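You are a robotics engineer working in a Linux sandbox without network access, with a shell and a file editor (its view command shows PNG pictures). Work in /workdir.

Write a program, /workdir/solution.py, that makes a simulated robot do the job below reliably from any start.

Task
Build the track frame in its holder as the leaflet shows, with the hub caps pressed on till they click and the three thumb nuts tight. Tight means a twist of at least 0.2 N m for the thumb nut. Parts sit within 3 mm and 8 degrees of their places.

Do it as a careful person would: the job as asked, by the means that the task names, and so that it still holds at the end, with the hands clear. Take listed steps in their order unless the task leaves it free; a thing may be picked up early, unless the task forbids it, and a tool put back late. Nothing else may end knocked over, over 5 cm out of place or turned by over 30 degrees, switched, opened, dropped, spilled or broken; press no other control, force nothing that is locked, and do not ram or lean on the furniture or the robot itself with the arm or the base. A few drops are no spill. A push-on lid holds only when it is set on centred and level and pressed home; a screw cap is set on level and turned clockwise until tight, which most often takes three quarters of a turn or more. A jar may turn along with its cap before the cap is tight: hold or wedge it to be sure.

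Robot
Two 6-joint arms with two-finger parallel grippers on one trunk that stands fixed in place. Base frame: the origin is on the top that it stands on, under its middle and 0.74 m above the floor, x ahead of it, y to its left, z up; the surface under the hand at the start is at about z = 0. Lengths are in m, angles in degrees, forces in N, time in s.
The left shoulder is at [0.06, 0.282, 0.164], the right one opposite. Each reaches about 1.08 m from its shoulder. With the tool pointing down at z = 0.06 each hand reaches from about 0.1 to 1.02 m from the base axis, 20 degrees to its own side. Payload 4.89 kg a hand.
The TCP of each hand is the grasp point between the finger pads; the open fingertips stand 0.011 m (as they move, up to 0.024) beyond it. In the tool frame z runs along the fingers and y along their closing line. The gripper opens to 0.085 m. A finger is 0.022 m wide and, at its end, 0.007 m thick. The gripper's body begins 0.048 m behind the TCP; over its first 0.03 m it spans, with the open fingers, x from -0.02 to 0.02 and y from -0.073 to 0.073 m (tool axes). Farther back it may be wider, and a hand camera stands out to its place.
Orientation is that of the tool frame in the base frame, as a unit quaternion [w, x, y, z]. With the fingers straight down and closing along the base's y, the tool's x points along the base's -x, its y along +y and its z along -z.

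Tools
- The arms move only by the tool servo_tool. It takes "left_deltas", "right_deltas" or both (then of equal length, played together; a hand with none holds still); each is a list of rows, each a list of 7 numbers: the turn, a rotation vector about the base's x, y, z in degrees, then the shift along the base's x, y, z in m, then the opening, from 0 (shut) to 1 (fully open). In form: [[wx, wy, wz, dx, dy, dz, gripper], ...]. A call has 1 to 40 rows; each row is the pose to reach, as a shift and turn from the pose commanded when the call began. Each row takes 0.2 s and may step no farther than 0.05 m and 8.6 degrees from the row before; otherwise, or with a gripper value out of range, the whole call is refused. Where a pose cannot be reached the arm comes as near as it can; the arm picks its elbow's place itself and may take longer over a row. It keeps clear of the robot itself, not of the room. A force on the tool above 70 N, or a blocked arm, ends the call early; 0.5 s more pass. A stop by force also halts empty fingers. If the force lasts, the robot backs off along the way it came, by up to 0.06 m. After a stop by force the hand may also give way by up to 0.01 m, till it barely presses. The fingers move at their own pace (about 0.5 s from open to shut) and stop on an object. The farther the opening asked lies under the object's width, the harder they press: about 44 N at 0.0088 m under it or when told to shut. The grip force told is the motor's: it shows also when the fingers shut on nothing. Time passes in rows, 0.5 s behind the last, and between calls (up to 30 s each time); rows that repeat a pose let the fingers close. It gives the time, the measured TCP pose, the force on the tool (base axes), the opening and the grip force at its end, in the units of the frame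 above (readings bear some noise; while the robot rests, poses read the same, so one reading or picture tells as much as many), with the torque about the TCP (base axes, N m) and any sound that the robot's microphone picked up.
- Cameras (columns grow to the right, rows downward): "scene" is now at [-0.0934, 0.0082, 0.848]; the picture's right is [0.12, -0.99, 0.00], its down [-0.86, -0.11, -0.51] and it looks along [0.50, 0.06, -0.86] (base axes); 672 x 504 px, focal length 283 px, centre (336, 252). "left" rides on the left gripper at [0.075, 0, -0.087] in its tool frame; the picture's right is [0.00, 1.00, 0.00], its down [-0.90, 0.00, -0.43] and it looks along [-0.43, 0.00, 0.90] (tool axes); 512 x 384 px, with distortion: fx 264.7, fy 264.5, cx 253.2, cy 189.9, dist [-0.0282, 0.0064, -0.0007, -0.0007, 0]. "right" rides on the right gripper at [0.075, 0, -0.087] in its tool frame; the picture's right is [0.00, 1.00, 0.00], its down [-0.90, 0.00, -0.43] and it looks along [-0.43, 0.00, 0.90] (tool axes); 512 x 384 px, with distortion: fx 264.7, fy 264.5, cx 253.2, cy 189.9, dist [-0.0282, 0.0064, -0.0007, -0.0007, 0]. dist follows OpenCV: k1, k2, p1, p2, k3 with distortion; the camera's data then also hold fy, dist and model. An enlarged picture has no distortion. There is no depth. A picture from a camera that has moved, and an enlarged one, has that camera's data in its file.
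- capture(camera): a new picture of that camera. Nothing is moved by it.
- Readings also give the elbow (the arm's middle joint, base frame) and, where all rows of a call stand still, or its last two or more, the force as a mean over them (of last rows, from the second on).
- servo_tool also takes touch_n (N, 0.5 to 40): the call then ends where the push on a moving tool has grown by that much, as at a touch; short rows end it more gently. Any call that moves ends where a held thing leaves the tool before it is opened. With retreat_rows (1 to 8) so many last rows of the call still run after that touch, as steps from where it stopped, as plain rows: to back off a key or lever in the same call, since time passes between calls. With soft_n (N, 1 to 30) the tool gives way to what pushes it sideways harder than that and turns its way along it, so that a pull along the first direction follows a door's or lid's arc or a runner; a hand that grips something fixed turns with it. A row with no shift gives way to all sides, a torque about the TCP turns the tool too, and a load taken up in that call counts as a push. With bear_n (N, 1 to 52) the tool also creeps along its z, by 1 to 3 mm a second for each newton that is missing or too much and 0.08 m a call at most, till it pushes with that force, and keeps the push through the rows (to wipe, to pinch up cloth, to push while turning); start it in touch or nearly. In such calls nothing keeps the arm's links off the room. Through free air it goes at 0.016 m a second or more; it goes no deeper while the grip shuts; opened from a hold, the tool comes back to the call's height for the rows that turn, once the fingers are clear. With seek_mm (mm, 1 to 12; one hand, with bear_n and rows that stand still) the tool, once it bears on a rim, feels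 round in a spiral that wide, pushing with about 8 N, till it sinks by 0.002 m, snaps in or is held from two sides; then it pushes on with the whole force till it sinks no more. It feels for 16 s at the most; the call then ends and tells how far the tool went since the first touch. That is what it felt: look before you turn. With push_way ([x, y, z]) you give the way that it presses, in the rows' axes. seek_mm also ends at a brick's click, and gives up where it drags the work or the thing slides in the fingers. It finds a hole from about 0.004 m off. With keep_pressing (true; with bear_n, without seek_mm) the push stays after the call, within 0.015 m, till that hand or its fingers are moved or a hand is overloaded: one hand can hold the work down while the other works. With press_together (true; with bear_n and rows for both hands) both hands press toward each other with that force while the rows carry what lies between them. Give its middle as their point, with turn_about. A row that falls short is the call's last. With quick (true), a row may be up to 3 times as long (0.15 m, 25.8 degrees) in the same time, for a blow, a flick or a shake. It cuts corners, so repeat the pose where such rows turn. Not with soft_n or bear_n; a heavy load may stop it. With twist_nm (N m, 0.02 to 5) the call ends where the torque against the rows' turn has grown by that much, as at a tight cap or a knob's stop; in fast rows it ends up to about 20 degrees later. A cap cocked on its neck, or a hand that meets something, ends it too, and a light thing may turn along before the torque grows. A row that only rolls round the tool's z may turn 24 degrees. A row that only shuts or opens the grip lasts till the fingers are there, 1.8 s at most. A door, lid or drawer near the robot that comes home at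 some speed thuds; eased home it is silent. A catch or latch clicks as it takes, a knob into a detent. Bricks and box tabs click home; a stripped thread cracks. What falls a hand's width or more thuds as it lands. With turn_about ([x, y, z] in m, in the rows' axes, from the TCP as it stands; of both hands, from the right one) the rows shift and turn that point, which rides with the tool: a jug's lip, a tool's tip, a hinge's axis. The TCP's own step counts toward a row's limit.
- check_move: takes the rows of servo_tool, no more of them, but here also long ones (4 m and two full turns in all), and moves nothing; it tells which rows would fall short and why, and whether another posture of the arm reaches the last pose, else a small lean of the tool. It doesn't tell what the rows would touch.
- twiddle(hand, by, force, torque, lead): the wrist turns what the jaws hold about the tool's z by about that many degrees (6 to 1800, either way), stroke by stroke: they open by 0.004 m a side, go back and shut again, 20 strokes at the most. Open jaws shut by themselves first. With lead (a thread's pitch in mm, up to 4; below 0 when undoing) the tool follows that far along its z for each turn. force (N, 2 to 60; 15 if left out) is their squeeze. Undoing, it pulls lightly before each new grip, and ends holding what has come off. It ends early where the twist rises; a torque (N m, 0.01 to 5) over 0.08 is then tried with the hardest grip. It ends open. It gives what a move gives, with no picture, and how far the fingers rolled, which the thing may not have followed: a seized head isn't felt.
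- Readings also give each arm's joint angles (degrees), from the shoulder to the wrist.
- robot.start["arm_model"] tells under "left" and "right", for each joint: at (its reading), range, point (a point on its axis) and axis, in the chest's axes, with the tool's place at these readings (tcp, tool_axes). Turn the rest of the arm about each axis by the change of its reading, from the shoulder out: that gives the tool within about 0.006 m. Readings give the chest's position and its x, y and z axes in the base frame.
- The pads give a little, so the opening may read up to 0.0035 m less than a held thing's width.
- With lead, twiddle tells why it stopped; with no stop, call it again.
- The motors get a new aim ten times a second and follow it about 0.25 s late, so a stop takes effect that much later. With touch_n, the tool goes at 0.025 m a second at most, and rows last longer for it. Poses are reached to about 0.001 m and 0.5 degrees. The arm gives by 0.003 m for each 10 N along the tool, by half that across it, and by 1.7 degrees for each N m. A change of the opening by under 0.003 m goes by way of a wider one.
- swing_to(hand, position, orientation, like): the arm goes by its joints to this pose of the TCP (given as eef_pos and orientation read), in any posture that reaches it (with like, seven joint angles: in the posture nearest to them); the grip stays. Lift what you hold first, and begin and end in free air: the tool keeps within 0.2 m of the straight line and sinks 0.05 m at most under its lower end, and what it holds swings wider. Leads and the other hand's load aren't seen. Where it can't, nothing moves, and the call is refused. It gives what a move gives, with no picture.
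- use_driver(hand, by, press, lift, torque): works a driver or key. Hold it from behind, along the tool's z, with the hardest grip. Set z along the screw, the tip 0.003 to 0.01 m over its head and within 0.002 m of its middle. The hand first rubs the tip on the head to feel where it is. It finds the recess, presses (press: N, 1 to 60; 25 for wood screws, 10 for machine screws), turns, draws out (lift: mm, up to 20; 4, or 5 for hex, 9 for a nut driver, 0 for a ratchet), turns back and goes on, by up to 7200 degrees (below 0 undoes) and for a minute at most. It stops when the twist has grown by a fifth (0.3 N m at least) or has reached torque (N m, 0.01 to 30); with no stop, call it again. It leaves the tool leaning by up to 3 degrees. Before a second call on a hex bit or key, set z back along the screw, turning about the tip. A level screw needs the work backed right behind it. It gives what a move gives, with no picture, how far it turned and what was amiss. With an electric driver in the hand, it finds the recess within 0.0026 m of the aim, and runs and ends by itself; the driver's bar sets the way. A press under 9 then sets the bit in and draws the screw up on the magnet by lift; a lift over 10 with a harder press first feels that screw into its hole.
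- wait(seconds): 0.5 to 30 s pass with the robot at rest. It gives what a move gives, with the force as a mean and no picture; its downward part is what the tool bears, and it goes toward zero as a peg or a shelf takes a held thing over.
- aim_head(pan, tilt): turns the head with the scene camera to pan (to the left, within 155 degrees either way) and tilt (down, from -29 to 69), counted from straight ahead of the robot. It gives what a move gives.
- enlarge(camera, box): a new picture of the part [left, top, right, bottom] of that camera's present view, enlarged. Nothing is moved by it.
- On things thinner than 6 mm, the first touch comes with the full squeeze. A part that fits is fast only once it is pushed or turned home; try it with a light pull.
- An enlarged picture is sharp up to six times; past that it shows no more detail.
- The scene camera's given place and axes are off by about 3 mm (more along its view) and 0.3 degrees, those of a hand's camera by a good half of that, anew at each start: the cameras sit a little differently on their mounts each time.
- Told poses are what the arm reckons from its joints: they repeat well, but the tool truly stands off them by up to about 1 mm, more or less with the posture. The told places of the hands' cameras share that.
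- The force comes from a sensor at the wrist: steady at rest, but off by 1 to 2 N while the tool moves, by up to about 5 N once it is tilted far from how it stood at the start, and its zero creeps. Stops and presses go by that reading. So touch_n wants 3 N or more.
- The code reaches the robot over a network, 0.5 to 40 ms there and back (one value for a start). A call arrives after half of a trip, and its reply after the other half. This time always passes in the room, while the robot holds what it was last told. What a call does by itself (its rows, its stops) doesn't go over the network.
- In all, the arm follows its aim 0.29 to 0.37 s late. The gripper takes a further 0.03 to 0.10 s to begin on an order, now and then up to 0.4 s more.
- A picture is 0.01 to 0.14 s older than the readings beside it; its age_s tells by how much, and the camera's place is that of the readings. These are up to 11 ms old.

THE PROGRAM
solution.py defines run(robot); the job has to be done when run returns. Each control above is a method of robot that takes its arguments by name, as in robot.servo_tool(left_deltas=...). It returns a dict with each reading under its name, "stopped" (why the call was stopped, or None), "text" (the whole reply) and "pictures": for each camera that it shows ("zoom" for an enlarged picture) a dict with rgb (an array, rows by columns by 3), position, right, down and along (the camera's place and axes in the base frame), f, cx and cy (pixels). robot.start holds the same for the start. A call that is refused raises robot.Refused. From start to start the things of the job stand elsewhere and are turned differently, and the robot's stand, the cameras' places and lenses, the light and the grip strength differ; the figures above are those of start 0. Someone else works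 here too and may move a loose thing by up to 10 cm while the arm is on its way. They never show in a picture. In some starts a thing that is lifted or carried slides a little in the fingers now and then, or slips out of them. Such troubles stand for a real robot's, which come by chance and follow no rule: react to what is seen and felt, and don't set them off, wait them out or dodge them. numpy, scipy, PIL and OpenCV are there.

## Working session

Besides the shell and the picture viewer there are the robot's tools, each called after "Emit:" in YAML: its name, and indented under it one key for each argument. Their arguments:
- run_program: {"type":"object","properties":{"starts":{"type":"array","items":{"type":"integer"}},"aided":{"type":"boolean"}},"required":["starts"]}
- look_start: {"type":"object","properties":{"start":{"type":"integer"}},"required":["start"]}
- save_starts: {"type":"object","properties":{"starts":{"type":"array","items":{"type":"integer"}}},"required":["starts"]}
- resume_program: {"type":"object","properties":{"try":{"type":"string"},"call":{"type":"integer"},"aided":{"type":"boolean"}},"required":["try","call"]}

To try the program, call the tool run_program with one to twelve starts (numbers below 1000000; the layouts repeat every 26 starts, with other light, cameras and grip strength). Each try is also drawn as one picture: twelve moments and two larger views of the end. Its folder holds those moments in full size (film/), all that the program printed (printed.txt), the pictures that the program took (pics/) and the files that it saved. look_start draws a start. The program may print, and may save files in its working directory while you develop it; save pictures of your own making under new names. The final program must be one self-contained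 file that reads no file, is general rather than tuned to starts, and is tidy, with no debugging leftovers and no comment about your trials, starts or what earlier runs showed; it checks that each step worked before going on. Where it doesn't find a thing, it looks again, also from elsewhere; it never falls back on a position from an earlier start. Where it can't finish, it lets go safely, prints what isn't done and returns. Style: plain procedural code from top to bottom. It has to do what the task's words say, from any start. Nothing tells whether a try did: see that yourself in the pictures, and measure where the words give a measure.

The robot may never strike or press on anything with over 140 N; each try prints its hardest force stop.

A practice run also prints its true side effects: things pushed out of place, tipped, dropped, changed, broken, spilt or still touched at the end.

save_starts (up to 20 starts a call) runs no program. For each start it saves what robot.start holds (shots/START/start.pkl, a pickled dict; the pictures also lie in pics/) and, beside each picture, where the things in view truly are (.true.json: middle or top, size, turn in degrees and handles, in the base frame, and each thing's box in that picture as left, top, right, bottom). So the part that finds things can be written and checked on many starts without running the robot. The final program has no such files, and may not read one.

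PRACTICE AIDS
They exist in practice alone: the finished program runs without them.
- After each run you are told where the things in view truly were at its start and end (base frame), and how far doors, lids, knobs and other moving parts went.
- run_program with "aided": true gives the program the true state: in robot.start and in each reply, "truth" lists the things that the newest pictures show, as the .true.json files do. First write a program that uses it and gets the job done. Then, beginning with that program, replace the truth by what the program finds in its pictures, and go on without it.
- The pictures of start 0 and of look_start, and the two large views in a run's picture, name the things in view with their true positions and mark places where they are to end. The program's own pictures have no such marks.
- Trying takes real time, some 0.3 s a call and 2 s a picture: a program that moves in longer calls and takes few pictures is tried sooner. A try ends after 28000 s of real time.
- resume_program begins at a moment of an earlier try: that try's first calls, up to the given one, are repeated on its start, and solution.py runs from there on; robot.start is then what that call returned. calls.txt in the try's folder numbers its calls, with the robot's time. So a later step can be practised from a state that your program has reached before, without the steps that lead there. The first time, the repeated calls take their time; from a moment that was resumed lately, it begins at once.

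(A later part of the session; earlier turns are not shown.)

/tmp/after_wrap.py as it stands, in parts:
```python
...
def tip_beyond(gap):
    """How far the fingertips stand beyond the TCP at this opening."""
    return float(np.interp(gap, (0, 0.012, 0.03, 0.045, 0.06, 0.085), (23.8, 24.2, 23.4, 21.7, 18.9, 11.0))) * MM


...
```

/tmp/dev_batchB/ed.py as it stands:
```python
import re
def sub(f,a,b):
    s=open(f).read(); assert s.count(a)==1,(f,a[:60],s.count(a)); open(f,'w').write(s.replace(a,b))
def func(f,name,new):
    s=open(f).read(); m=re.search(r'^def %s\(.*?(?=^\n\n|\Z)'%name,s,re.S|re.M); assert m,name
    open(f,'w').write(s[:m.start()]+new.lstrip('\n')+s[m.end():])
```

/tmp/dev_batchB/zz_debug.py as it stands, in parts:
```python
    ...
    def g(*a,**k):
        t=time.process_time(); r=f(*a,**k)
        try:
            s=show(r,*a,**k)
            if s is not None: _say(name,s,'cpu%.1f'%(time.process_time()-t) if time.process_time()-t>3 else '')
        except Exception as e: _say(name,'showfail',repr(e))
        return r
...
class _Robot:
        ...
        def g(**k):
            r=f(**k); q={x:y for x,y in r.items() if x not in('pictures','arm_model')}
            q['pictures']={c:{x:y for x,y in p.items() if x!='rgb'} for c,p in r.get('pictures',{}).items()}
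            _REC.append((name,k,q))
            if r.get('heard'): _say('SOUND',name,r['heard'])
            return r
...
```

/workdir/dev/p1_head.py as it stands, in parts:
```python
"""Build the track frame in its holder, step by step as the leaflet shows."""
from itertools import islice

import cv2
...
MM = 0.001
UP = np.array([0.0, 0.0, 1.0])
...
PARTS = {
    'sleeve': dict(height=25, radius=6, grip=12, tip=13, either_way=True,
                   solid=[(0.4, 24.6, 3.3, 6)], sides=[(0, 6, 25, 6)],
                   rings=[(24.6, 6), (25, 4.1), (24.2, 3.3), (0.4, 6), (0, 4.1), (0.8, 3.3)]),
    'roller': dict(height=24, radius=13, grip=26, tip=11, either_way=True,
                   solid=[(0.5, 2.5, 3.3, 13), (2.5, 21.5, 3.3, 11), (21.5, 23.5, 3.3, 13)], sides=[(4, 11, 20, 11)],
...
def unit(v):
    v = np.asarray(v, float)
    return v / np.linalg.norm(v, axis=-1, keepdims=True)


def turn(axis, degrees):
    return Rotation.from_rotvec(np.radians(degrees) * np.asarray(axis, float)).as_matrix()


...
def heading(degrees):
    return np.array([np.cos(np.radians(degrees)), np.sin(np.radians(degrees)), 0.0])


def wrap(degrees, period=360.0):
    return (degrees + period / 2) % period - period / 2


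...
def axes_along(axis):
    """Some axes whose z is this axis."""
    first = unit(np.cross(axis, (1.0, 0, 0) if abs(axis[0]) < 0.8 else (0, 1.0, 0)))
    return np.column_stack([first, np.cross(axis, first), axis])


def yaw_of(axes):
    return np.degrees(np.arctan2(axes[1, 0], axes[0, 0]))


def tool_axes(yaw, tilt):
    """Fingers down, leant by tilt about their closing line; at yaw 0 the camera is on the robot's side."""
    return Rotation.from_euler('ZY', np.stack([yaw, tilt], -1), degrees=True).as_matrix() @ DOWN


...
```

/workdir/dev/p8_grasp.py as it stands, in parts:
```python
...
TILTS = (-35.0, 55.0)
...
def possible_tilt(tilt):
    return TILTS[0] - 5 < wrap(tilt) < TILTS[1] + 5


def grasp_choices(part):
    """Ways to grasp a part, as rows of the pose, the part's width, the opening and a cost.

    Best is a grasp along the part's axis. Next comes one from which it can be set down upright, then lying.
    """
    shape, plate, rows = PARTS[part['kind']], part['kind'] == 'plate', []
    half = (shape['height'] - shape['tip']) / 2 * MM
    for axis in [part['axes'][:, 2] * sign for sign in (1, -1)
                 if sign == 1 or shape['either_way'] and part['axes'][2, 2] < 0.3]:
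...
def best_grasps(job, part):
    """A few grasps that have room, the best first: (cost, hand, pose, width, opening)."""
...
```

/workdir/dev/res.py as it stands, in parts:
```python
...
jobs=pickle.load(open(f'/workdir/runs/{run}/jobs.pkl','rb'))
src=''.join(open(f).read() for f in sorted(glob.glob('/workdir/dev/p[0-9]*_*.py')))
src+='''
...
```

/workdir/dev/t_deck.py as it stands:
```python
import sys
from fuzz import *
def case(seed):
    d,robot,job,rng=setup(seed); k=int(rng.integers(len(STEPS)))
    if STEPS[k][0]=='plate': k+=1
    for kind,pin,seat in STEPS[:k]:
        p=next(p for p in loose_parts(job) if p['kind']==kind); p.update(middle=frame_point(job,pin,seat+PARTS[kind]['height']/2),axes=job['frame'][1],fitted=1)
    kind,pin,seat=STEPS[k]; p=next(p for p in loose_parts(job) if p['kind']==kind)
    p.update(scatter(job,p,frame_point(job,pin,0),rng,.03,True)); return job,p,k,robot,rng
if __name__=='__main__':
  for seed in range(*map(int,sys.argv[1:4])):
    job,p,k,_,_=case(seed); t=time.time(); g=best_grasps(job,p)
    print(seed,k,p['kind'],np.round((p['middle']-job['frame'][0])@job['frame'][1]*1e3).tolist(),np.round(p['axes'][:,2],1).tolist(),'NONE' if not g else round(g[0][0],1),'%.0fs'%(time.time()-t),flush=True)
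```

```bash
cd /workdir/dev; cat > /tmp/e5.py <<'EOF'
import sys; sys.path.insert(0,'/workdir/dev')
from ed import *
func('p8_grasp.py','grasp_choices','''
def holds_across(part):
    """Holds with the pads on a part's sides: rows of a point, yaw, tilt, offset, depth, width and cost.

    Best is a hold along the part's axis. Next comes one from which it can be set down upright, then lying.
    """
    shape, plate, rows = PARTS[part['kind']], part['kind'] == 'plate', []
    half = (shape['height'] - shape['tip']) / 2 * MM
    offsets = ((22, 0), (-22, 0.02)) if plate else ((0, 0), (4, 0.2), (-4, 0.2), (8, 0.35), (-8, 0.35))
    depths = ((1, 0), (0.6, 0.2), (0.2, 0.4), (-0.1, 0.6))[:3 + plate]
    for sign in (1, -1) if shape['either_way'] and part['axes'][2, 2] < 0.3 else (1,):
        axis = part['axes'][:, 2] * sign
        centre = part['middle'] + axis * shape['tip'] / 2 * MM
        own = yaw_of(part['axes']) + 90 if plate else np.degrees(np.arctan2(axis[1], axis[0]))
        for yaw in np.concatenate([[own, own + 180], [] if plate else np.arange(-180.0, 180, 10)]):
            ahead, aside, up = axis @ turn(UP, yaw)
            lean = np.degrees(np.arctan2(ahead, up))
            if abs(aside) > (0.35 if plate else 0.14) or abs(aside) > 0.03 and abs(up) < 0.8:
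                continue
            for tilt in {float(np.clip(np.round(lean, 1), *TILTS)), -35, -24, -12, 0, 12, 24, 35, 45, 55}:
                left = wrap(tilt - lean)
                cost = (0 if abs(left) < 2 else 1 + abs(left) / 100 if possible_tilt(left)
                        else 2.5 if possible_tilt(left + 90) or possible_tilt(left - 90) else 3.5)
                if not plate or abs(left) <= 25:
                    rows += [(*centre, yaw, tilt, offset * MM, depth * half, shape['grip'] * MM,
                              cost + more + worse + 2 * abs(aside))
                             for (offset, more), (depth, worse) in product(offsets, depths)]
    return rows


def holds_by_ends(part):
    """Like holds_across, with the pads on the ends of a round part that lies: these only serve to move it."""
    shape, axis = PARTS[part['kind']], part['axes'][:, 2]
    if part['kind'] == 'plate' or abs(axis[2]) >= 0.2:
        return []
    own = np.degrees(np.arctan2(axis[1], axis[0]))
    return [(*part['middle'], own + side + skew, tilt, offset * MM, depth * shape['radius'] * MM, shape['height'] * MM,
             3 + abs(skew) / 20 + abs(tilt) / 100 + abs(offset) / 20 + 0.6 - depth)
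            for side, skew, tilt, offset, depth
            in product((90, -90), (0, 10, -10), (0, -20, 20, 35), (0, 8, -8), (0.6, 0.2, -0.2))]


def grasp_choices(part):
    """Ways to grasp a part, as rows of the pose, the part's width, the opening and a cost."""
    rows = np.array(holds_across(part) + holds_by_ends(part), float)
    if not len(rows):
        return np.zeros((0, 8))
    beyond = np.array([tip_beyond(width) for width in rows[:, 7]]) - rows[:, 6]
    axes = tool_axes(rows[:, 3], rows[:, 4])
    rows[:, :3] -= axes[:, :, 0] * rows[:, 5:6] + axes[:, :, 2] * beyond[:, None]
    tips = rows[:, 2] + axes[:, 2, 2] * (beyond + rows[:, 6]) - 0.011 * np.abs(axes[:, 2, 0])
    rows = rows[tips > 0.001]
    return np.vstack([np.column_stack([rows[:, :5], rows[:, 7], rows[:, 7] + play, rows[:, 8] + worse])
                      for play, worse in ((0.016, 0), (0.007, 0.25))])
''')
sub('p1_head.py',"from itertools import islice\n","from itertools import islice, product\n")
EOF
python3 /tmp/e5.py; cat > /tmp/t_same.py <<'EOF'
import sys; sys.path.insert(0,'/workdir/dev')
from dv import *
O={}; exec(open('/tmp/after_wrap.py').read(),O)
rng=np.random.default_rng(0)
for kind in PARTS:
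    for axis in (UP,-UP,heading(33),unit((.3,.1,.9)),unit((.1,.5,-.4))):
        p=dict(kind=kind,middle=np.array([.4,.1,.02]),axes=axes_along(axis)); a,b=O['grasp_choices'](p),grasp_choices(p)
        A,B=({tuple(r) for r in np.round(x,6)+0.0} for x in (a,b)); 
        if A!=B: print(kind,np.round(axis,1),len(A),len(B),len(A-B),end=' | ')
EOF
python3 /tmp/t_same.py; cat > /tmp/t_c.py <<'EOF'
import sys; sys.path.insert(0,'/workdir/dev')
from t_deck import *
for seed in map(int,sys.argv[1:]):
    job,p,k,_,_=case(seed); t=time.time(); g=best_grasps(job,p); print(seed,p['kind'],'NONE' if not g else round(g[0][0],1),'%.0fs'%(time.time()-t),end=' | ',flush=True)
EOF
echo; (python3 /tmp/t_c.py 23 149 127 41 110 7 76 91 > /tmp/r0.txt 2>&1 &); python3 /tmp/t_c.py 106 37 55 6 25 146 > /tmp/r1.txt 2>&1; sleep 30; cat /tmp/r0.txt /tmp/r1.txt
```

```text
sleeve [0.8 0.5 0. ] 1088 1504 0 | roller [0.8 0.5 0. ] 1088 1504 0 | top roller [0.8 0.5 0. ] 1088 1504 0 | idler [0.8 0.5 0. ] 1068 1424 0 | sprocket [0.8 0.5 0. ] 1068 1424 0 | cap [0.8 0.5 0. ] 552 968 0 | nut [0.8 0.5 0. ] 556 972 0 | 
23 sleeve 3.8 3s | 149 roller 5.6 12s | 127 roller NONE 4s | 41 roller 3.8 3s | 110 top roller 5.7 4s | 7 top roller 3.7 7s | 76 top roller NONE 4s | 91 top roller 3.8 2s | 106 top roller NONE 6s | 37 cap 3.8 4s | 55 cap 3.7 3s | 6 cap NONE 3s | 25 nut 4.4 2s | 146 cap 3.8 1s | 
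```

```bash
cd /workdir/dev; ls; cat mk.sh; wc -l p*.py
```

```text
base.py
drop.py
dv.py
e1.py
e10.py
e11.py
e2.py
e3.py
e4.py
e5.py
e6.py
e7.py
e8.py
e9.py
ed.py
fake.py
fuzz.py
jj.py
lg.sh
load.py
mk.sh
mkset.py
old011
old_p2.txt
p1_head.py
p2_edges.py
p3_arm.py
p4_move.py
p5_map.py
p6_parts.py
p7_look.py
p8_grasp.py
p9_fit.py
pins0.py
pins1.py
replay.py
res.py
rr.py
sh.py
sv.py
t_any.py
t_any2.py
t_blue.py
t_cal.py
t_cal2.py
t_cal3.py
t_col.py
t_deck.py
t_flip.py
t_flip2.py
t_load.py
t_nut.py
t_tight.py
zz_debug.py
#!/bin/sh
cd /workdir/dev
if [ "$1" = final ]; then cat p[0-9]*_*.py > ../solution.py; else cat p[0-9]*_*.py zz_debug.py $1 > ../solution.py; fi
python3 -m py_compile ../solution.py && wc -l ../solution.py
   120 p1_head.py
   194 p2_edges.py
   143 p3_arm.py
   239 p4_move.py
   179 p5_map.py
   189 p6_parts.py
   340 p7_look.py
   234 p8_grasp.py
   363 p9_fit.py
    19 pins0.py
    27 pins1.py
  2047 total
```

```bash
cd /workdir/dev; cat p1_head.py p3_arm.py p4_move.py
```

```text
"""Build the track frame in its holder, step by step as the leaflet shows."""
from itertools import islice, product

import cv2
import numpy as np
from scipy.spatial.transform import Rotation

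MM = 0.001
UP = np.array([0.0, 0.0, 1.0])
SIDE = {'left': 1, 'right': -1}
OTHER = {'left': 'right', 'right': 'left'}
DOWN = np.diag([-1.0, 1.0, -1.0])

# The kit, in mm. The frame's own x points to its far side and its y to the idler; heights count from the table.
STUDS = [(10, -95), (10, 0), (10, 95)]
ROLLER_PINS = [(-20, y) for y in (-88, -44, 0, 44, 88)]
TOP_PINS = [(20, -48), (20, 48)]
IDLER_SHAFT, SPROCKET_SHAFT = (0, 152), (0, -152)
PIN_TOPS = {**dict.fromkeys(STUDS, 60), **dict.fromkeys(ROLLER_PINS + TOP_PINS, 50),
            IDLER_SHAFT: 51.5, SPROCKET_SHAFT: 51.5}

# The leaflet's steps in their order: the part, the pin that it goes on and the height of its foot there.
STEPS = ([('sleeve', pin, 20) for pin in STUDS] + [('roller', pin, 20) for pin in ROLLER_PINS]
         + [('top roller', pin, 20) for pin in TOP_PINS]
         + [('idler', IDLER_SHAFT, 20), ('sprocket', SPROCKET_SHAFT, 20)]
         + [('cap', SPROCKET_SHAFT, 45), ('cap', IDLER_SHAFT, 45), ('plate', (0, 0), 45)]
         + [('nut', pin, 51) for pin in STUDS])

# A shape is told in its own axes, from its foot. Its edges are 'rings' (z, radius) round its z, 'marks'
# (x, y, z, radius), straight 'lines' and the 'sides' (z0, radius, z1, radius) of round walls; 'solid' lists
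# (z0, z1, inner radius, outer radius). 'grip' is its width between the pads, 'tip' the fingertips' height on it
# and 'bulk' the height of the middle of its widest wall.
HEXAGON = [(6.1 * np.cos(k * np.pi / 3), 6.1 * np.sin(k * np.pi / 3)) for k in range(7)]
PARTS = {
    'sleeve': dict(height=25, radius=6, grip=12, tip=13, either_way=True,
                   solid=[(0.4, 24.6, 3.3, 6)], sides=[(0, 6, 25, 6)],
                   rings=[(24.6, 6), (25, 4.1), (24.2, 3.3), (0.4, 6), (0, 4.1), (0.8, 3.3)]),
    'roller': dict(height=24, radius=13, grip=26, tip=11, either_way=True,
                   solid=[(0.5, 2.5, 3.3, 13), (2.5, 21.5, 3.3, 11), (21.5, 23.5, 3.3, 13)], sides=[(4, 11, 20, 11)],
                   rings=[(23.5, 13), (24, 4.2), (23.2, 3.3), (0.5, 13), (0, 4.2), (0.8, 3.3)]),
    'top roller': dict(height=24, radius=9, grip=18, tip=11, either_way=True,
                       solid=[(0.5, 3, 3.3, 9), (3, 21, 3.3, 8), (21, 23.5, 3.3, 9)], sides=[(4, 8, 20, 8)],
                       rings=[(23.5, 9), (24, 4.1), (23.2, 3.3), (0.5, 9), (0, 4.1), (0.8, 3.3)]),
    'idler': dict(height=24, radius=29, grip=58, tip=5, either_way=True,
                  solid=[(0, 24, 23, 26), (4, 20, 5.3, 26), (8.5, 15.5, 5.3, 29), (0, 24, 5.3, 9)],
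                  sides=[(0, 26, 8.5, 26), (15.5, 26, 24, 26), (8.5, 29, 15.5, 29)],
                  rings=[(24, 26), (24, 22.5), (23.2, 5.3), (24, 9), (15.5, 29), (8.5, 29),
                         (0, 26), (0, 22.5), (0.8, 5.3), (0, 9)]),
    'sprocket': dict(height=24, radius=28.5, grip=56, tip=5, either_way=True,
                     solid=[(0.3, 23.7, 5.5, 21), (8, 16, 5.5, 25)], sides=[(17, 21, 24, 21), (0, 21, 7, 21)],
                     rings=[(23.7, 21), (0.3, 21)]),
    'cap': dict(height=15, radius=10, grip=20, tip=3, either_way=False, bulk=6,
                solid=[(0.7, 12, 3, 10), (9, 12, 0, 10), (12, 13.3, 0, 7.8), (13.3, 14.5, 0, 5)],
                sides=[(0, 10, 12, 10), (12, 10, 13.8, 7.2), (13.8, 7.2, 15, 4.2)],
                rings=[(12, 10), (0.7, 10), (0, 3.7)]),
    'nut': dict(height=14, radius=13, grip=25.8, tip=3, either_way=False, bulk=9,
                solid=[(0.2, 4.4, 3.2, 6.5), (4.4, 13.6, 3.2, 12.7)], sides=[(4, 12.8, 14, 12.8), (0, 6.5, 4, 6.5)],
                rings=[(13.6, 12.7), (14, 4.0), (4.4, 12.7), (0.2, 6.5), (0, 3.8)]),
    'plate': dict(height=6, size=(58, 224, 6), grip=58, tip=-4, either_way=False, spacing=4,
                  marks=[(x, y, 6, 3.15) for x, y in STUDS] + [(x, y, 6, 3.5) for x, y in ROLLER_PINS + TOP_PINS],
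                  lines=[((-29, -110, 6), (-29, 110, 6)), ((29, -60, 6), (29, 60, 6))]),
}
HEX_BORE = dict(PARTS['sprocket'], spacing=0.4,
                lines=[((*a, z), (*b, z)) for z in (0, 24) for a, b in zip(HEXAGON, HEXAGON[1:])])
NUT_HUB = dict(PARTS['nut'], rings=[(0.2, 6.5)], sides=[])
PINS = dict(height=0,
            marks=[(x, y, top - drop, r) for (x, y), top in PIN_TOPS.items() for drop, r in ((0, 2.1), (0.9, 3))])
PIN = dict(height=0, rings=[(0, 2.1), (-0.9, 3)], sides=[(-6, 3, -1, 3)])


# ---------------------------------------------------------------- small geometry

def unit(v):
    v = np.asarray(v, float)
    return v / np.linalg.norm(v, axis=-1, keepdims=True)


def turn(axis, degrees):
    return Rotation.from_rotvec(np.radians(degrees) * np.asarray(axis, float)).as_matrix()


def rotvec(R):
    return Rotation.from_matrix(R).as_rotvec(degrees=True)


def heading(degrees):
    return np.array([np.cos(np.radians(degrees)), np.sin(np.radians(degrees)), 0.0])


def wrap(degrees, period=360.0):
    return (degrees + period / 2) % period - period / 2


def angle_between(a, b):
    return np.degrees(np.arccos(np.clip(np.dot(a, b), -1, 1)))


def axes_along(axis):
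    """Some axes whose z is this axis."""
    first = unit(np.cross(axis, (1.0, 0, 0) if abs(axis[0]) < 0.8 else (0, 1.0, 0)))
    return np.column_stack([first, np.cross(axis, first), axis])


def yaw_of(axes):
    return np.degrees(np.arctan2(axes[1, 0], axes[0, 0]))


def tool_axes(yaw, tilt):
    """Fingers down, leant by tilt about their closing line; at yaw 0 the camera is on the robot's side."""
    return Rotation.from_euler('ZY', np.stack([yaw, tilt], -1), degrees=True).as_matrix() @ DOWN


def box_between(low, high):
    """A box is (middle, axes, half sizes); this one is given by two corners in mm."""
    low, high = np.array(low, float) * MM, np.array(high, float) * MM
    return (low + high) / 2, np.eye(3), np.abs(high - low) / 2


def placed(box, origin, axes):
    return origin + axes @ box[0], axes @ box[1], box[2]

# ---------------------------------------------------------------- the robot's shape
# A pose is (x, y, z, yaw, tilt) of the TCP. A link is (one end, the other end, radius).

UPPER_ARM, FOREARM, SHOULDER_Z, WRIST_ASIDE, WRIST_AHEAD, WRIST_TO_TCP = 0.425, 0.392, 0.164, 0.1337, 0.1, 0.242
FULL_GAP = 0.085
HEAD_POST = [box_between((-50, -50, 0), (50, 50, 60)), box_between((-40, -40, 60), (40, 40, 110)),
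             box_between((-90, -28, 110), (70, 28, 150)), box_between((-40, -18, 150), (15, 18, 330)),
             box_between((-90, -18, 330), (-10, 18, 560))]


def base_of(hand):
    return np.array([0.06, 0.42 * SIDE[hand], 0.0])


def tip_beyond(gap):
    """How far the fingertips stand beyond the TCP at this opening."""
    return float(np.interp(gap, (0, 0.012, 0.03, 0.045, 0.06, 0.085), (23.8, 24.2, 23.4, 21.7, 18.9, 11.0))) * MM


def finger_boxes(gap):
    tip, half = tip_beyond(gap) / MM, gap / 2 / MM
    return [box_between((-width, sign * (half + inner), tip - high), (width, sign * (half + outer), tip - low))
            for width, inner, outer, low, high in ((11, 0, 7, 0, 38), (11, 7, 14, 7, 40), (19, 2, 31, 37, 60))
            for sign in (-1, 1)]


def palm_boxes():
    return [box_between((-20, -73, -100), (20, 73, -35)), box_between((-55, -42, -150), (38, 42, -78)),
            box_between((38, -16, -122), (98, 16, -82))]


def surface_points(box, spacing):
    middle, axes, half = box
    grid = np.stack(np.meshgrid(*[np.linspace(-h, h, int(np.ceil(2 * h / spacing)) + 1)
                                  for h in half]), -1).reshape(-1, 3)
    return middle + grid[(np.abs(grid) > half - 1e-9).any(1)] @ axes.T


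def tool_points(gap):
    """Points on the gripper in its own frame, and the room that each needs."""
    groups = [surface_points(box, spacing) for box, spacing
              in zip(finger_boxes(gap) + palm_boxes(), (0.0075, 0.0075, 0.011, 0.011, 0.02, 0.02, 0.034, 0.047, 0.032))]
    room = np.repeat(np.array((0, 0, 0, 0, 2, 2, 5, 6, 6)) * MM, [len(g) for g in groups])
    return np.vstack(groups), room


def posture(hand, poses):
    """The arm's links, its heading, its last joint's angle and whether it reaches, for each of the poses."""
    side, base = SIDE[hand], base_of(hand)
    axes = tool_axes(poses[:, 3], poses[:, 4])
    wrist = poses[:, :3] - WRIST_TO_TCP * axes[:, :, 2]
    out = wrist - base
    ahead = np.sqrt(np.maximum(out[:, 0] ** 2 + out[:, 1] ** 2 - WRIST_ASIDE ** 2, 1e-6))
    facing = np.arctan2(out[:, 1], out[:, 0]) + side * np.arctan2(WRIST_ASIDE, ahead)
    forward = np.stack([np.cos(facing), np.sin(facing), 0 * facing], 1)
    inward = side * np.cross(forward, UP)
    spur = side * unit(np.cross(inward, axes[:, :, 2]))
    knee = wrist - WRIST_AHEAD * spur
    far, high = ((knee - base) * forward).sum(1), knee[:, 2] - SHOULDER_Z
    span = np.hypot(far, high)
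    bend = np.arccos(np.clip((span ** 2 - UPPER_ARM ** 2 - FOREARM ** 2) / (2 * UPPER_ARM * FOREARM), -1, 1))
    lean = np.arctan2(far, high) - np.arctan2(FOREARM * np.sin(bend), UPPER_ARM + FOREARM * np.cos(bend))
    shoulder = base + SHOULDER_Z * UP + 0 * forward
    elbow = shoulder + UPPER_ARM * (np.sin(lean)[:, None] * forward + np.cos(lean)[:, None] * UP)
    roll = np.degrees(np.arctan2((spur * axes[:, :, 1]).sum(1), -(spur * axes[:, :, 0]).sum(1)))
    links = [(base + 0 * forward, shoulder, 0.064), (shoulder, shoulder + 0.15 * inward, 0.064),
             (shoulder + 0.138 * inward, elbow + 0.138 * inward, 0.052), (elbow, elbow + 0.15 * inward, 0.064),
             (elbow, knee - 0.127 * inward, 0.046), (knee - 0.15 * inward, knee, 0.044),
             (knee - 0.02 * spur, wrist, 0.044), (wrist - 0.02 * axes[:, :, 2], wrist + 0.09 * axes[:, :, 2], 0.044)]
    reaches = ((ahead > 0.09) & (np.abs(facing) < np.radians(150)) & (np.abs(roll) < 168) & (lean > np.radians(-60))
               & (bend > np.radians(20)) & (bend < np.radians(157.5)) & (np.abs((inward * axes[:, :, 2]).sum(1)) < 0.9))
    return dict(links=links, axes=axes, facing=np.degrees(facing), roll=roll, reaches=reaches)


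def wrist_turn(hand, start, poses):
    """How far the last joint turns from start to each of the poses; it cannot turn through its end stop."""
    rolls = posture(hand, np.vstack([start, poses]))['roll']
    return np.abs(rolls[1:] - rolls[0])


def link_balls(links, count=7):
    """Balls along the links: their middles for each pose, and their radii."""
    shares = np.linspace(0, 1, count)[:, None]
    middles = np.concatenate([a[:, None] + shares * (b - a)[:, None] for a, b, _ in links], 1)
    return middles, np.repeat([radius for _, _, radius in links], count)


def from_link(points, link):
    a, b, radius = link
    run, offset = (b - a)[:, None], points - a[:, None]
    share = np.clip((offset * run).sum(-1) / (run * run).sum(-1), 0, 1)
    return np.linalg.norm(offset - share[..., None] * run, axis=-1) - radius


def from_solid(points, solid):
    """The distance of points from a box, or from a drum (middle, axis, (radius, half height))."""
    middle, axes, half = solid
    local = (points - middle) @ axes
    if len(half) == 2:
        local = np.stack([np.sqrt(np.maximum(((points - middle) ** 2).sum(-1) - local ** 2, 0)), local], -1)
    beyond = np.abs(local) - half
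    return np.linalg.norm(np.maximum(beyond, 0), axis=-1) + np.minimum(beyond.max(-1), 0)


def drum(foot, radius, height):
    return np.asarray(foot, float) + UP * height / 2, UP, np.array([radius, height / 2])


def free_room(hand, poses, gap, solids, others, load=None):
    """For each pose the least room (m, at most 0.02) that arm, hand and load have; below 0 they would hit.

    others are the other arm's links; load holds points of the carried part in the tool's frame.
    """
    reaches = posture(hand, poses)['reaches']
    if not reaches.all():
        room = np.full(len(poses), -1.0)
        if reaches.any():
            room[reaches] = free_room(hand, poses[reaches], gap, solids, others, load)
        return room
    arm = posture(hand, poses)
    points, need = tool_points(gap)
    if load is not None:
        points, need = np.vstack([points, load]), np.concatenate([need, np.zeros(len(load))])
    tool = poses[:, None, :3] + points @ arm['axes'].transpose(0, 2, 1)
    balls, radii = link_balls(arm['links'][2:])
    points, need = np.concatenate([tool, balls], 1), np.concatenate([need, radii + 0.012])
    room = np.minimum(0.02, (balls[..., 2] - radii).min(1) - 0.012)
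    room = np.minimum(room, (tool[..., 2] - need[:tool.shape[1]]).min(1) * 10)
    near = np.concatenate([tool[:, ::3], balls[:, -21:]], 1)
    near_need = np.concatenate([need[:tool.shape[1]:3], radii[-21:]]) + 0.012
    for link in arm['links'][:3]:
        room = np.minimum(room, (from_link(near, link) - near_need).min(1))
    room = np.minimum(room, from_link(tool[:, ::3], arm['links'][4]).min(1) - 0.02)
    for link in others:
        room = np.minimum(room, (from_link(points[:, ::2], link) - need[::2]).min(1) - 0.025)
    low, high = (points - need[:, None]).min(1), (points + need[:, None]).max(1)
    for solid in solids:
        size = np.linalg.norm(solid[2]) + 0.02
        close = (room > -0.01) & (solid[0] > low - size).all(1) & (solid[0] < high + size).all(1)
        if close.any():
            room[close] = np.minimum(room[close], (from_solid(points[close], solid) - need).min(1))
    return room

# ---------------------------------------------------------------- moving
# job is a dict with all that is known: the robot and its last reply, for each hand the pose that it is
# told to hold (aim), its opening and its load, and the solids and parts on the table.

STAND = HEAD_POST + [drum(base_of(hand), 0.076, 0.025) for hand in SIDE]
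PARKED = {hand: np.array([0.45, 0.39 * side, 0.45, 0, 0]) for hand, side in SIDE.items()}
GIVE = 0.0004  # m that the arm yields for each N


def call(job, tool, **arguments):
    """Calls one of the robot's tools and notes what the microphone picked up."""
    reply = getattr(job['robot'], tool)(**arguments)
    job['sounds'] += str(reply.get('heard') or '')
    return reply


def reading(job, hand, name):
    return np.array(job['reply'][f'{hand}_{name}'])


def measured(job, hand):
    w, x, y, z = reading(job, hand, 'orientation')
    return reading(job, hand, 'eef_pos'), Rotation.from_quat([x, y, z, w]).as_matrix()


def aimed(job, hand):
    position, axes = job['aim'][hand]
    return np.array([*position, *Rotation.from_matrix(axes @ DOWN).as_euler('ZYX', degrees=True)[:2]])


def lose_aim(job, hand, give=0.0):
    """After a stop the pose that the arm holds is known from readings alone."""
    position, axes = measured(job, hand)
    job['aim'][hand], job['readings'][hand] = (position - give, axes), 1


def mend_aim(job, hand):
    """Each move in free air lands with its own small error, so the readings are averaged."""
    job['readings'][hand] += 1
    share = 1 / job['readings'][hand]
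    (position, axes), (read, read_axes) = job['aim'][hand], measured(job, hand)
    job['aim'][hand] = position + share * (read - position), turn(rotvec(read_axes @ axes.T), share) @ axes


def drive(job, hand, poses, **options):
    """Plays the poses as rows. Returns why the arm stopped early, or None."""
    for first in range(0, len(poses), 40):
        some = np.array(poses[first:first + 40])
        position, axes = job['aim'][hand]
        goals = tool_axes(some[:, 3], some[:, 4])
        turns = rotvec(goals @ axes.T)
        for before, here in zip(turns, turns[1:]):
            if np.linalg.norm(here - before) > 180:
                here *= 1 - 360 / np.linalg.norm(here)
        rows = np.column_stack([turns, some[:, :3] - position,
                                np.full(len(some), min(job['gap'][hand] / FULL_GAP, 1.0))])
        job['reply'] = call(job, 'servo_tool', **{hand + '_deltas': rows.tolist()}, **options)
        job['aim'][hand] = some[-1, :3], goals[-1]
        give = GIVE * reading(job, hand, 'force')
        if job['reply']['stopped']:
            lose_aim(job, hand)
            return job['reply']['stopped']
        if 'bear_n' in options:
            lose_aim(job, hand, give * UP)
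        elif np.linalg.norm(measured(job, hand)[0] - some[-1, :3]) > 0.002 + np.linalg.norm(give):
            lose_aim(job, hand)
            return 'fell short'
    return None


def line(start, goal, step=0.045, swing=8.0):
    """Evenly spaced poses after start, up to goal."""
    change = goal - start
    change[3] = wrap(change[3])
    count = np.ceil(max(np.linalg.norm(change[:3]) / step, np.linalg.norm(change[3:]) / swing, 1))
    return start + np.arange(1, count + 1)[:, None] / count * change


def sweep(hand, start, goal, step=0.045, swing=8.0):
    """Like line, but round the arm's base, and turning the way that the last joint allows."""
    ends, base = np.array([start, goal]), base_of(hand)
    facing = posture(hand, ends)['facing']
    ends[:, 3] = facing + wrap(ends[:, 3] - facing)
    out = ends[:, :3] - base
    ends[:, 0], ends[:, 1] = np.hypot(out[:, 0], out[:, 1]), np.arctan2(out[:, 1], out[:, 0])
    change = ends[1] - ends[0]
    length = np.linalg.norm(change[:3] * (1, ends[:, 0].max(), 1))
    count = np.ceil(max(length / step, np.linalg.norm(change[3:]) / swing, 1))
    poses = ends[0] + np.arange(1, count + 1)[:, None] / count * change
    poses[:, :2] = base[:2] + poses[:, :1] * np.column_stack([np.cos(poses[:, 1]), np.sin(poses[:, 1])])
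    return poses


def moved(pose, shift):
    return np.concatenate([pose[..., :3] + shift, pose[..., 3:]], -1)


def backed(pose, distance):
    """The pose drawn back along the fingers."""
    return moved(pose, -distance * tool_axes(pose[..., 3], pose[..., 4])[..., 2])


def raised(pose, level):
    return backed(pose, max(level - pose[2], 0) / np.cos(np.radians(pose[4])))


def part_solid(part):
    shape = PARTS[part['kind']]
    if part['kind'] == 'plate':
        return part['middle'], part['axes'], np.array(shape['size']) / 2 * MM
    return part['middle'], part['axes'][:, 2], np.array([shape['radius'], shape['height'] / 2]) * MM


def arm_links(hand, pose):
    """The links of an arm at this pose, with one more for its gripper."""
    return posture(hand, pose[None])['links'] + [(backed(pose[None], 0.11)[:, :3],
                                                  backed(pose[None], 0.04)[:, :3], 0.085)]


def frame_point(job, pin, height):
    return job['frame'][0] + job['frame'][1] @ np.array([*pin, height]) * MM


def fixed_solids(job):
    solids = job['room'] + job['leaflet'] + job['board'] + job['rests']
    if job['frame'] is not None:
        solids += [placed(box, *job['frame']) for box in HOLDER]
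        solids += [drum(frame_point(job, pin, 0), 0.003, top * MM) for pin, top in PIN_TOPS.items()]
    return solids


def room_at(job, hand, poses, gap=None, without=None, other=None):
    """The room at these poses for the hand with its load, or else for the bare hand with this opening.

    The other arm is taken to be parked unless its pose is given.
    """
    load = job['load'][hand]
    points = load['points'] if load and gap is None else None
    if gap is None:
        gap = load['gap'] if load else max(job['gap'][hand], reading(job, hand, 'finger_gap'))
    solids = fixed_solids(job) + [part_solid(part) for part in job['parts'] if part is not without and part is not load]
    others = arm_links(OTHER[hand], PARKED[OTHER[hand]] if other is None else other)
    return free_room(hand, poses, gap, solids, others, points)


def route(job, hand, goal):
    """Legs of poses that lead to the goal clear of everything, as low as may be; None if there are none."""
    start, other, load = aimed(job, hand), aimed(job, OTHER[hand]), job['load'][hand]
    needs = np.minimum(room_at(job, hand, np.array([start, goal]), other=other) - 0.001, 0.007)
    if needs[1] < -0.001:
        return None
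    if np.linalg.norm(start[:2] - goal[:2]) < 0.03 and np.abs(wrap(start[3:] - goal[3:])).max() < 12:
        if room_at(job, hand, line(start, goal, 0.008), other=other).min() >= max(needs.min(), 0):
            return [line(start, goal)]
    hang = max(0.024, load['points'][:, 2].max() if load and load['kind'] != 'plate' else 0)
    levels = hang + np.array((0.038, 0.052, 0.069, 0.09, 0.12, 0.16, 0.22, 0.29))
    chance = np.random.default_rng(0)
    for trial in range(250):
        level = levels[trial] if trial < len(levels) else chance.uniform(levels[0], 0.13 + trial * 0.001)
        stops = [raised(start, level), raised(goal, level)]
        if trial >= len(levels):
            if trial % 3 == 0:
                stops[0] = moved(start, UP * max(level - start[2], 0))
            direct = sweep(hand, *stops)
            via = direct[chance.integers(len(direct))] + chance.normal(size=5) * (0.07, 0.07, 0.03, 25, 8)
            via[2], via[4] = max(via[2], level), via[4] * chance.uniform()
            stops.insert(1, via)
        fine = np.vstack([sweep(hand, a, b, 0.012, 4.0) for a, b in zip(stops, stops[1:])])
        if any(room_at(job, hand, some, other=other).min() < 0.007 for some in (fine[::4], fine)):
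            continue
        if (np.abs(np.diff(posture(hand, fine)['roll'])) > 30).any():
            continue
        if all(room_at(job, hand, line(a, b, 0.01), other=other).min() >= need
               for (a, b), need in zip(((start, stops[0]), (stops[-1], goal)), needs)):
            legs = [(start, stops[0])] + list(zip(stops, stops[1:])) + [(stops[-1], goal)]
            return [line(a, b) if k in (0, len(legs) - 1) else sweep(hand, a, b)
                    for k, (a, b) in enumerate(legs) if np.abs(a - b).max() > 1e-4]
    return None


def ease_off(job, hand):
    """Takes an arm that stands at the end of a joint's range a small step back into it."""
    start = aimed(job, hand)
    if not posture(hand, start[None])['reaches'][0]:
        steps = np.diag((0.01, 0.01, 0.01, 12, 6))[::-1]
        poses = moved(start + np.vstack([size * steps for size in (1, -1, 2, -2, 4, -4)]), UP * 0.002)
        good = room_at(job, hand, poses, other=aimed(job, OTHER[hand])) > 0
        good &= (wrist_turn(hand, start, poses) < 60) & (poses[:, 2] > start[2])
        if good.any():
            drive(job, hand, line(start, poses[good][0]))


def travel(job, hand, goal):
    """Takes the hand through free air to the goal. Returns None, or why it is not there."""
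    for _ in range(2):
        ease_off(job, hand)
        legs, stopped = route(job, hand, np.array(goal, float)), None
        if legs is None:
            return 'no way'
        for leg in legs:
            stopped = drive(job, hand, np.vstack([leg, leg[-1]]) if leg is legs[-1] else leg)
            if stopped:
                break
            mend_aim(job, hand)
        if stopped != 'fell short':
            break
    return stopped


def park(job, hand):
    if np.linalg.norm(aimed(job, hand)[:3] - PARKED[hand][:3]) > 0.01:
        travel(job, hand, PARKED[hand])


def go(job, hand, goal):
    """Like travel, with the other arm out of the way."""
    park(job, OTHER[hand])
    job['active'] = hand
    return travel(job, hand, goal)


def shift(job, hand, by, step=0.045, **options):
    start = aimed(job, hand)
    return drive(job, hand, line(start, moved(start, by), step), **options)


def back_off(job, hand, distance):
    """Draws the hand back along its fingers, and lets it come to rest."""
    poses = line(aimed(job, hand), backed(aimed(job, hand), distance), 0.02)
    drive(job, hand, np.vstack([poses, poses[-1]]))
    mend_aim(job, hand)


def set_gap(job, hand, gap):
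    """Opens or shuts the fingers where the hand stands, and returns the gap that they reach."""
    job['gap'][hand] = gap
    drive(job, hand, [aimed(job, hand)] * 2)
    return float(reading(job, hand, 'finger_gap'))
```

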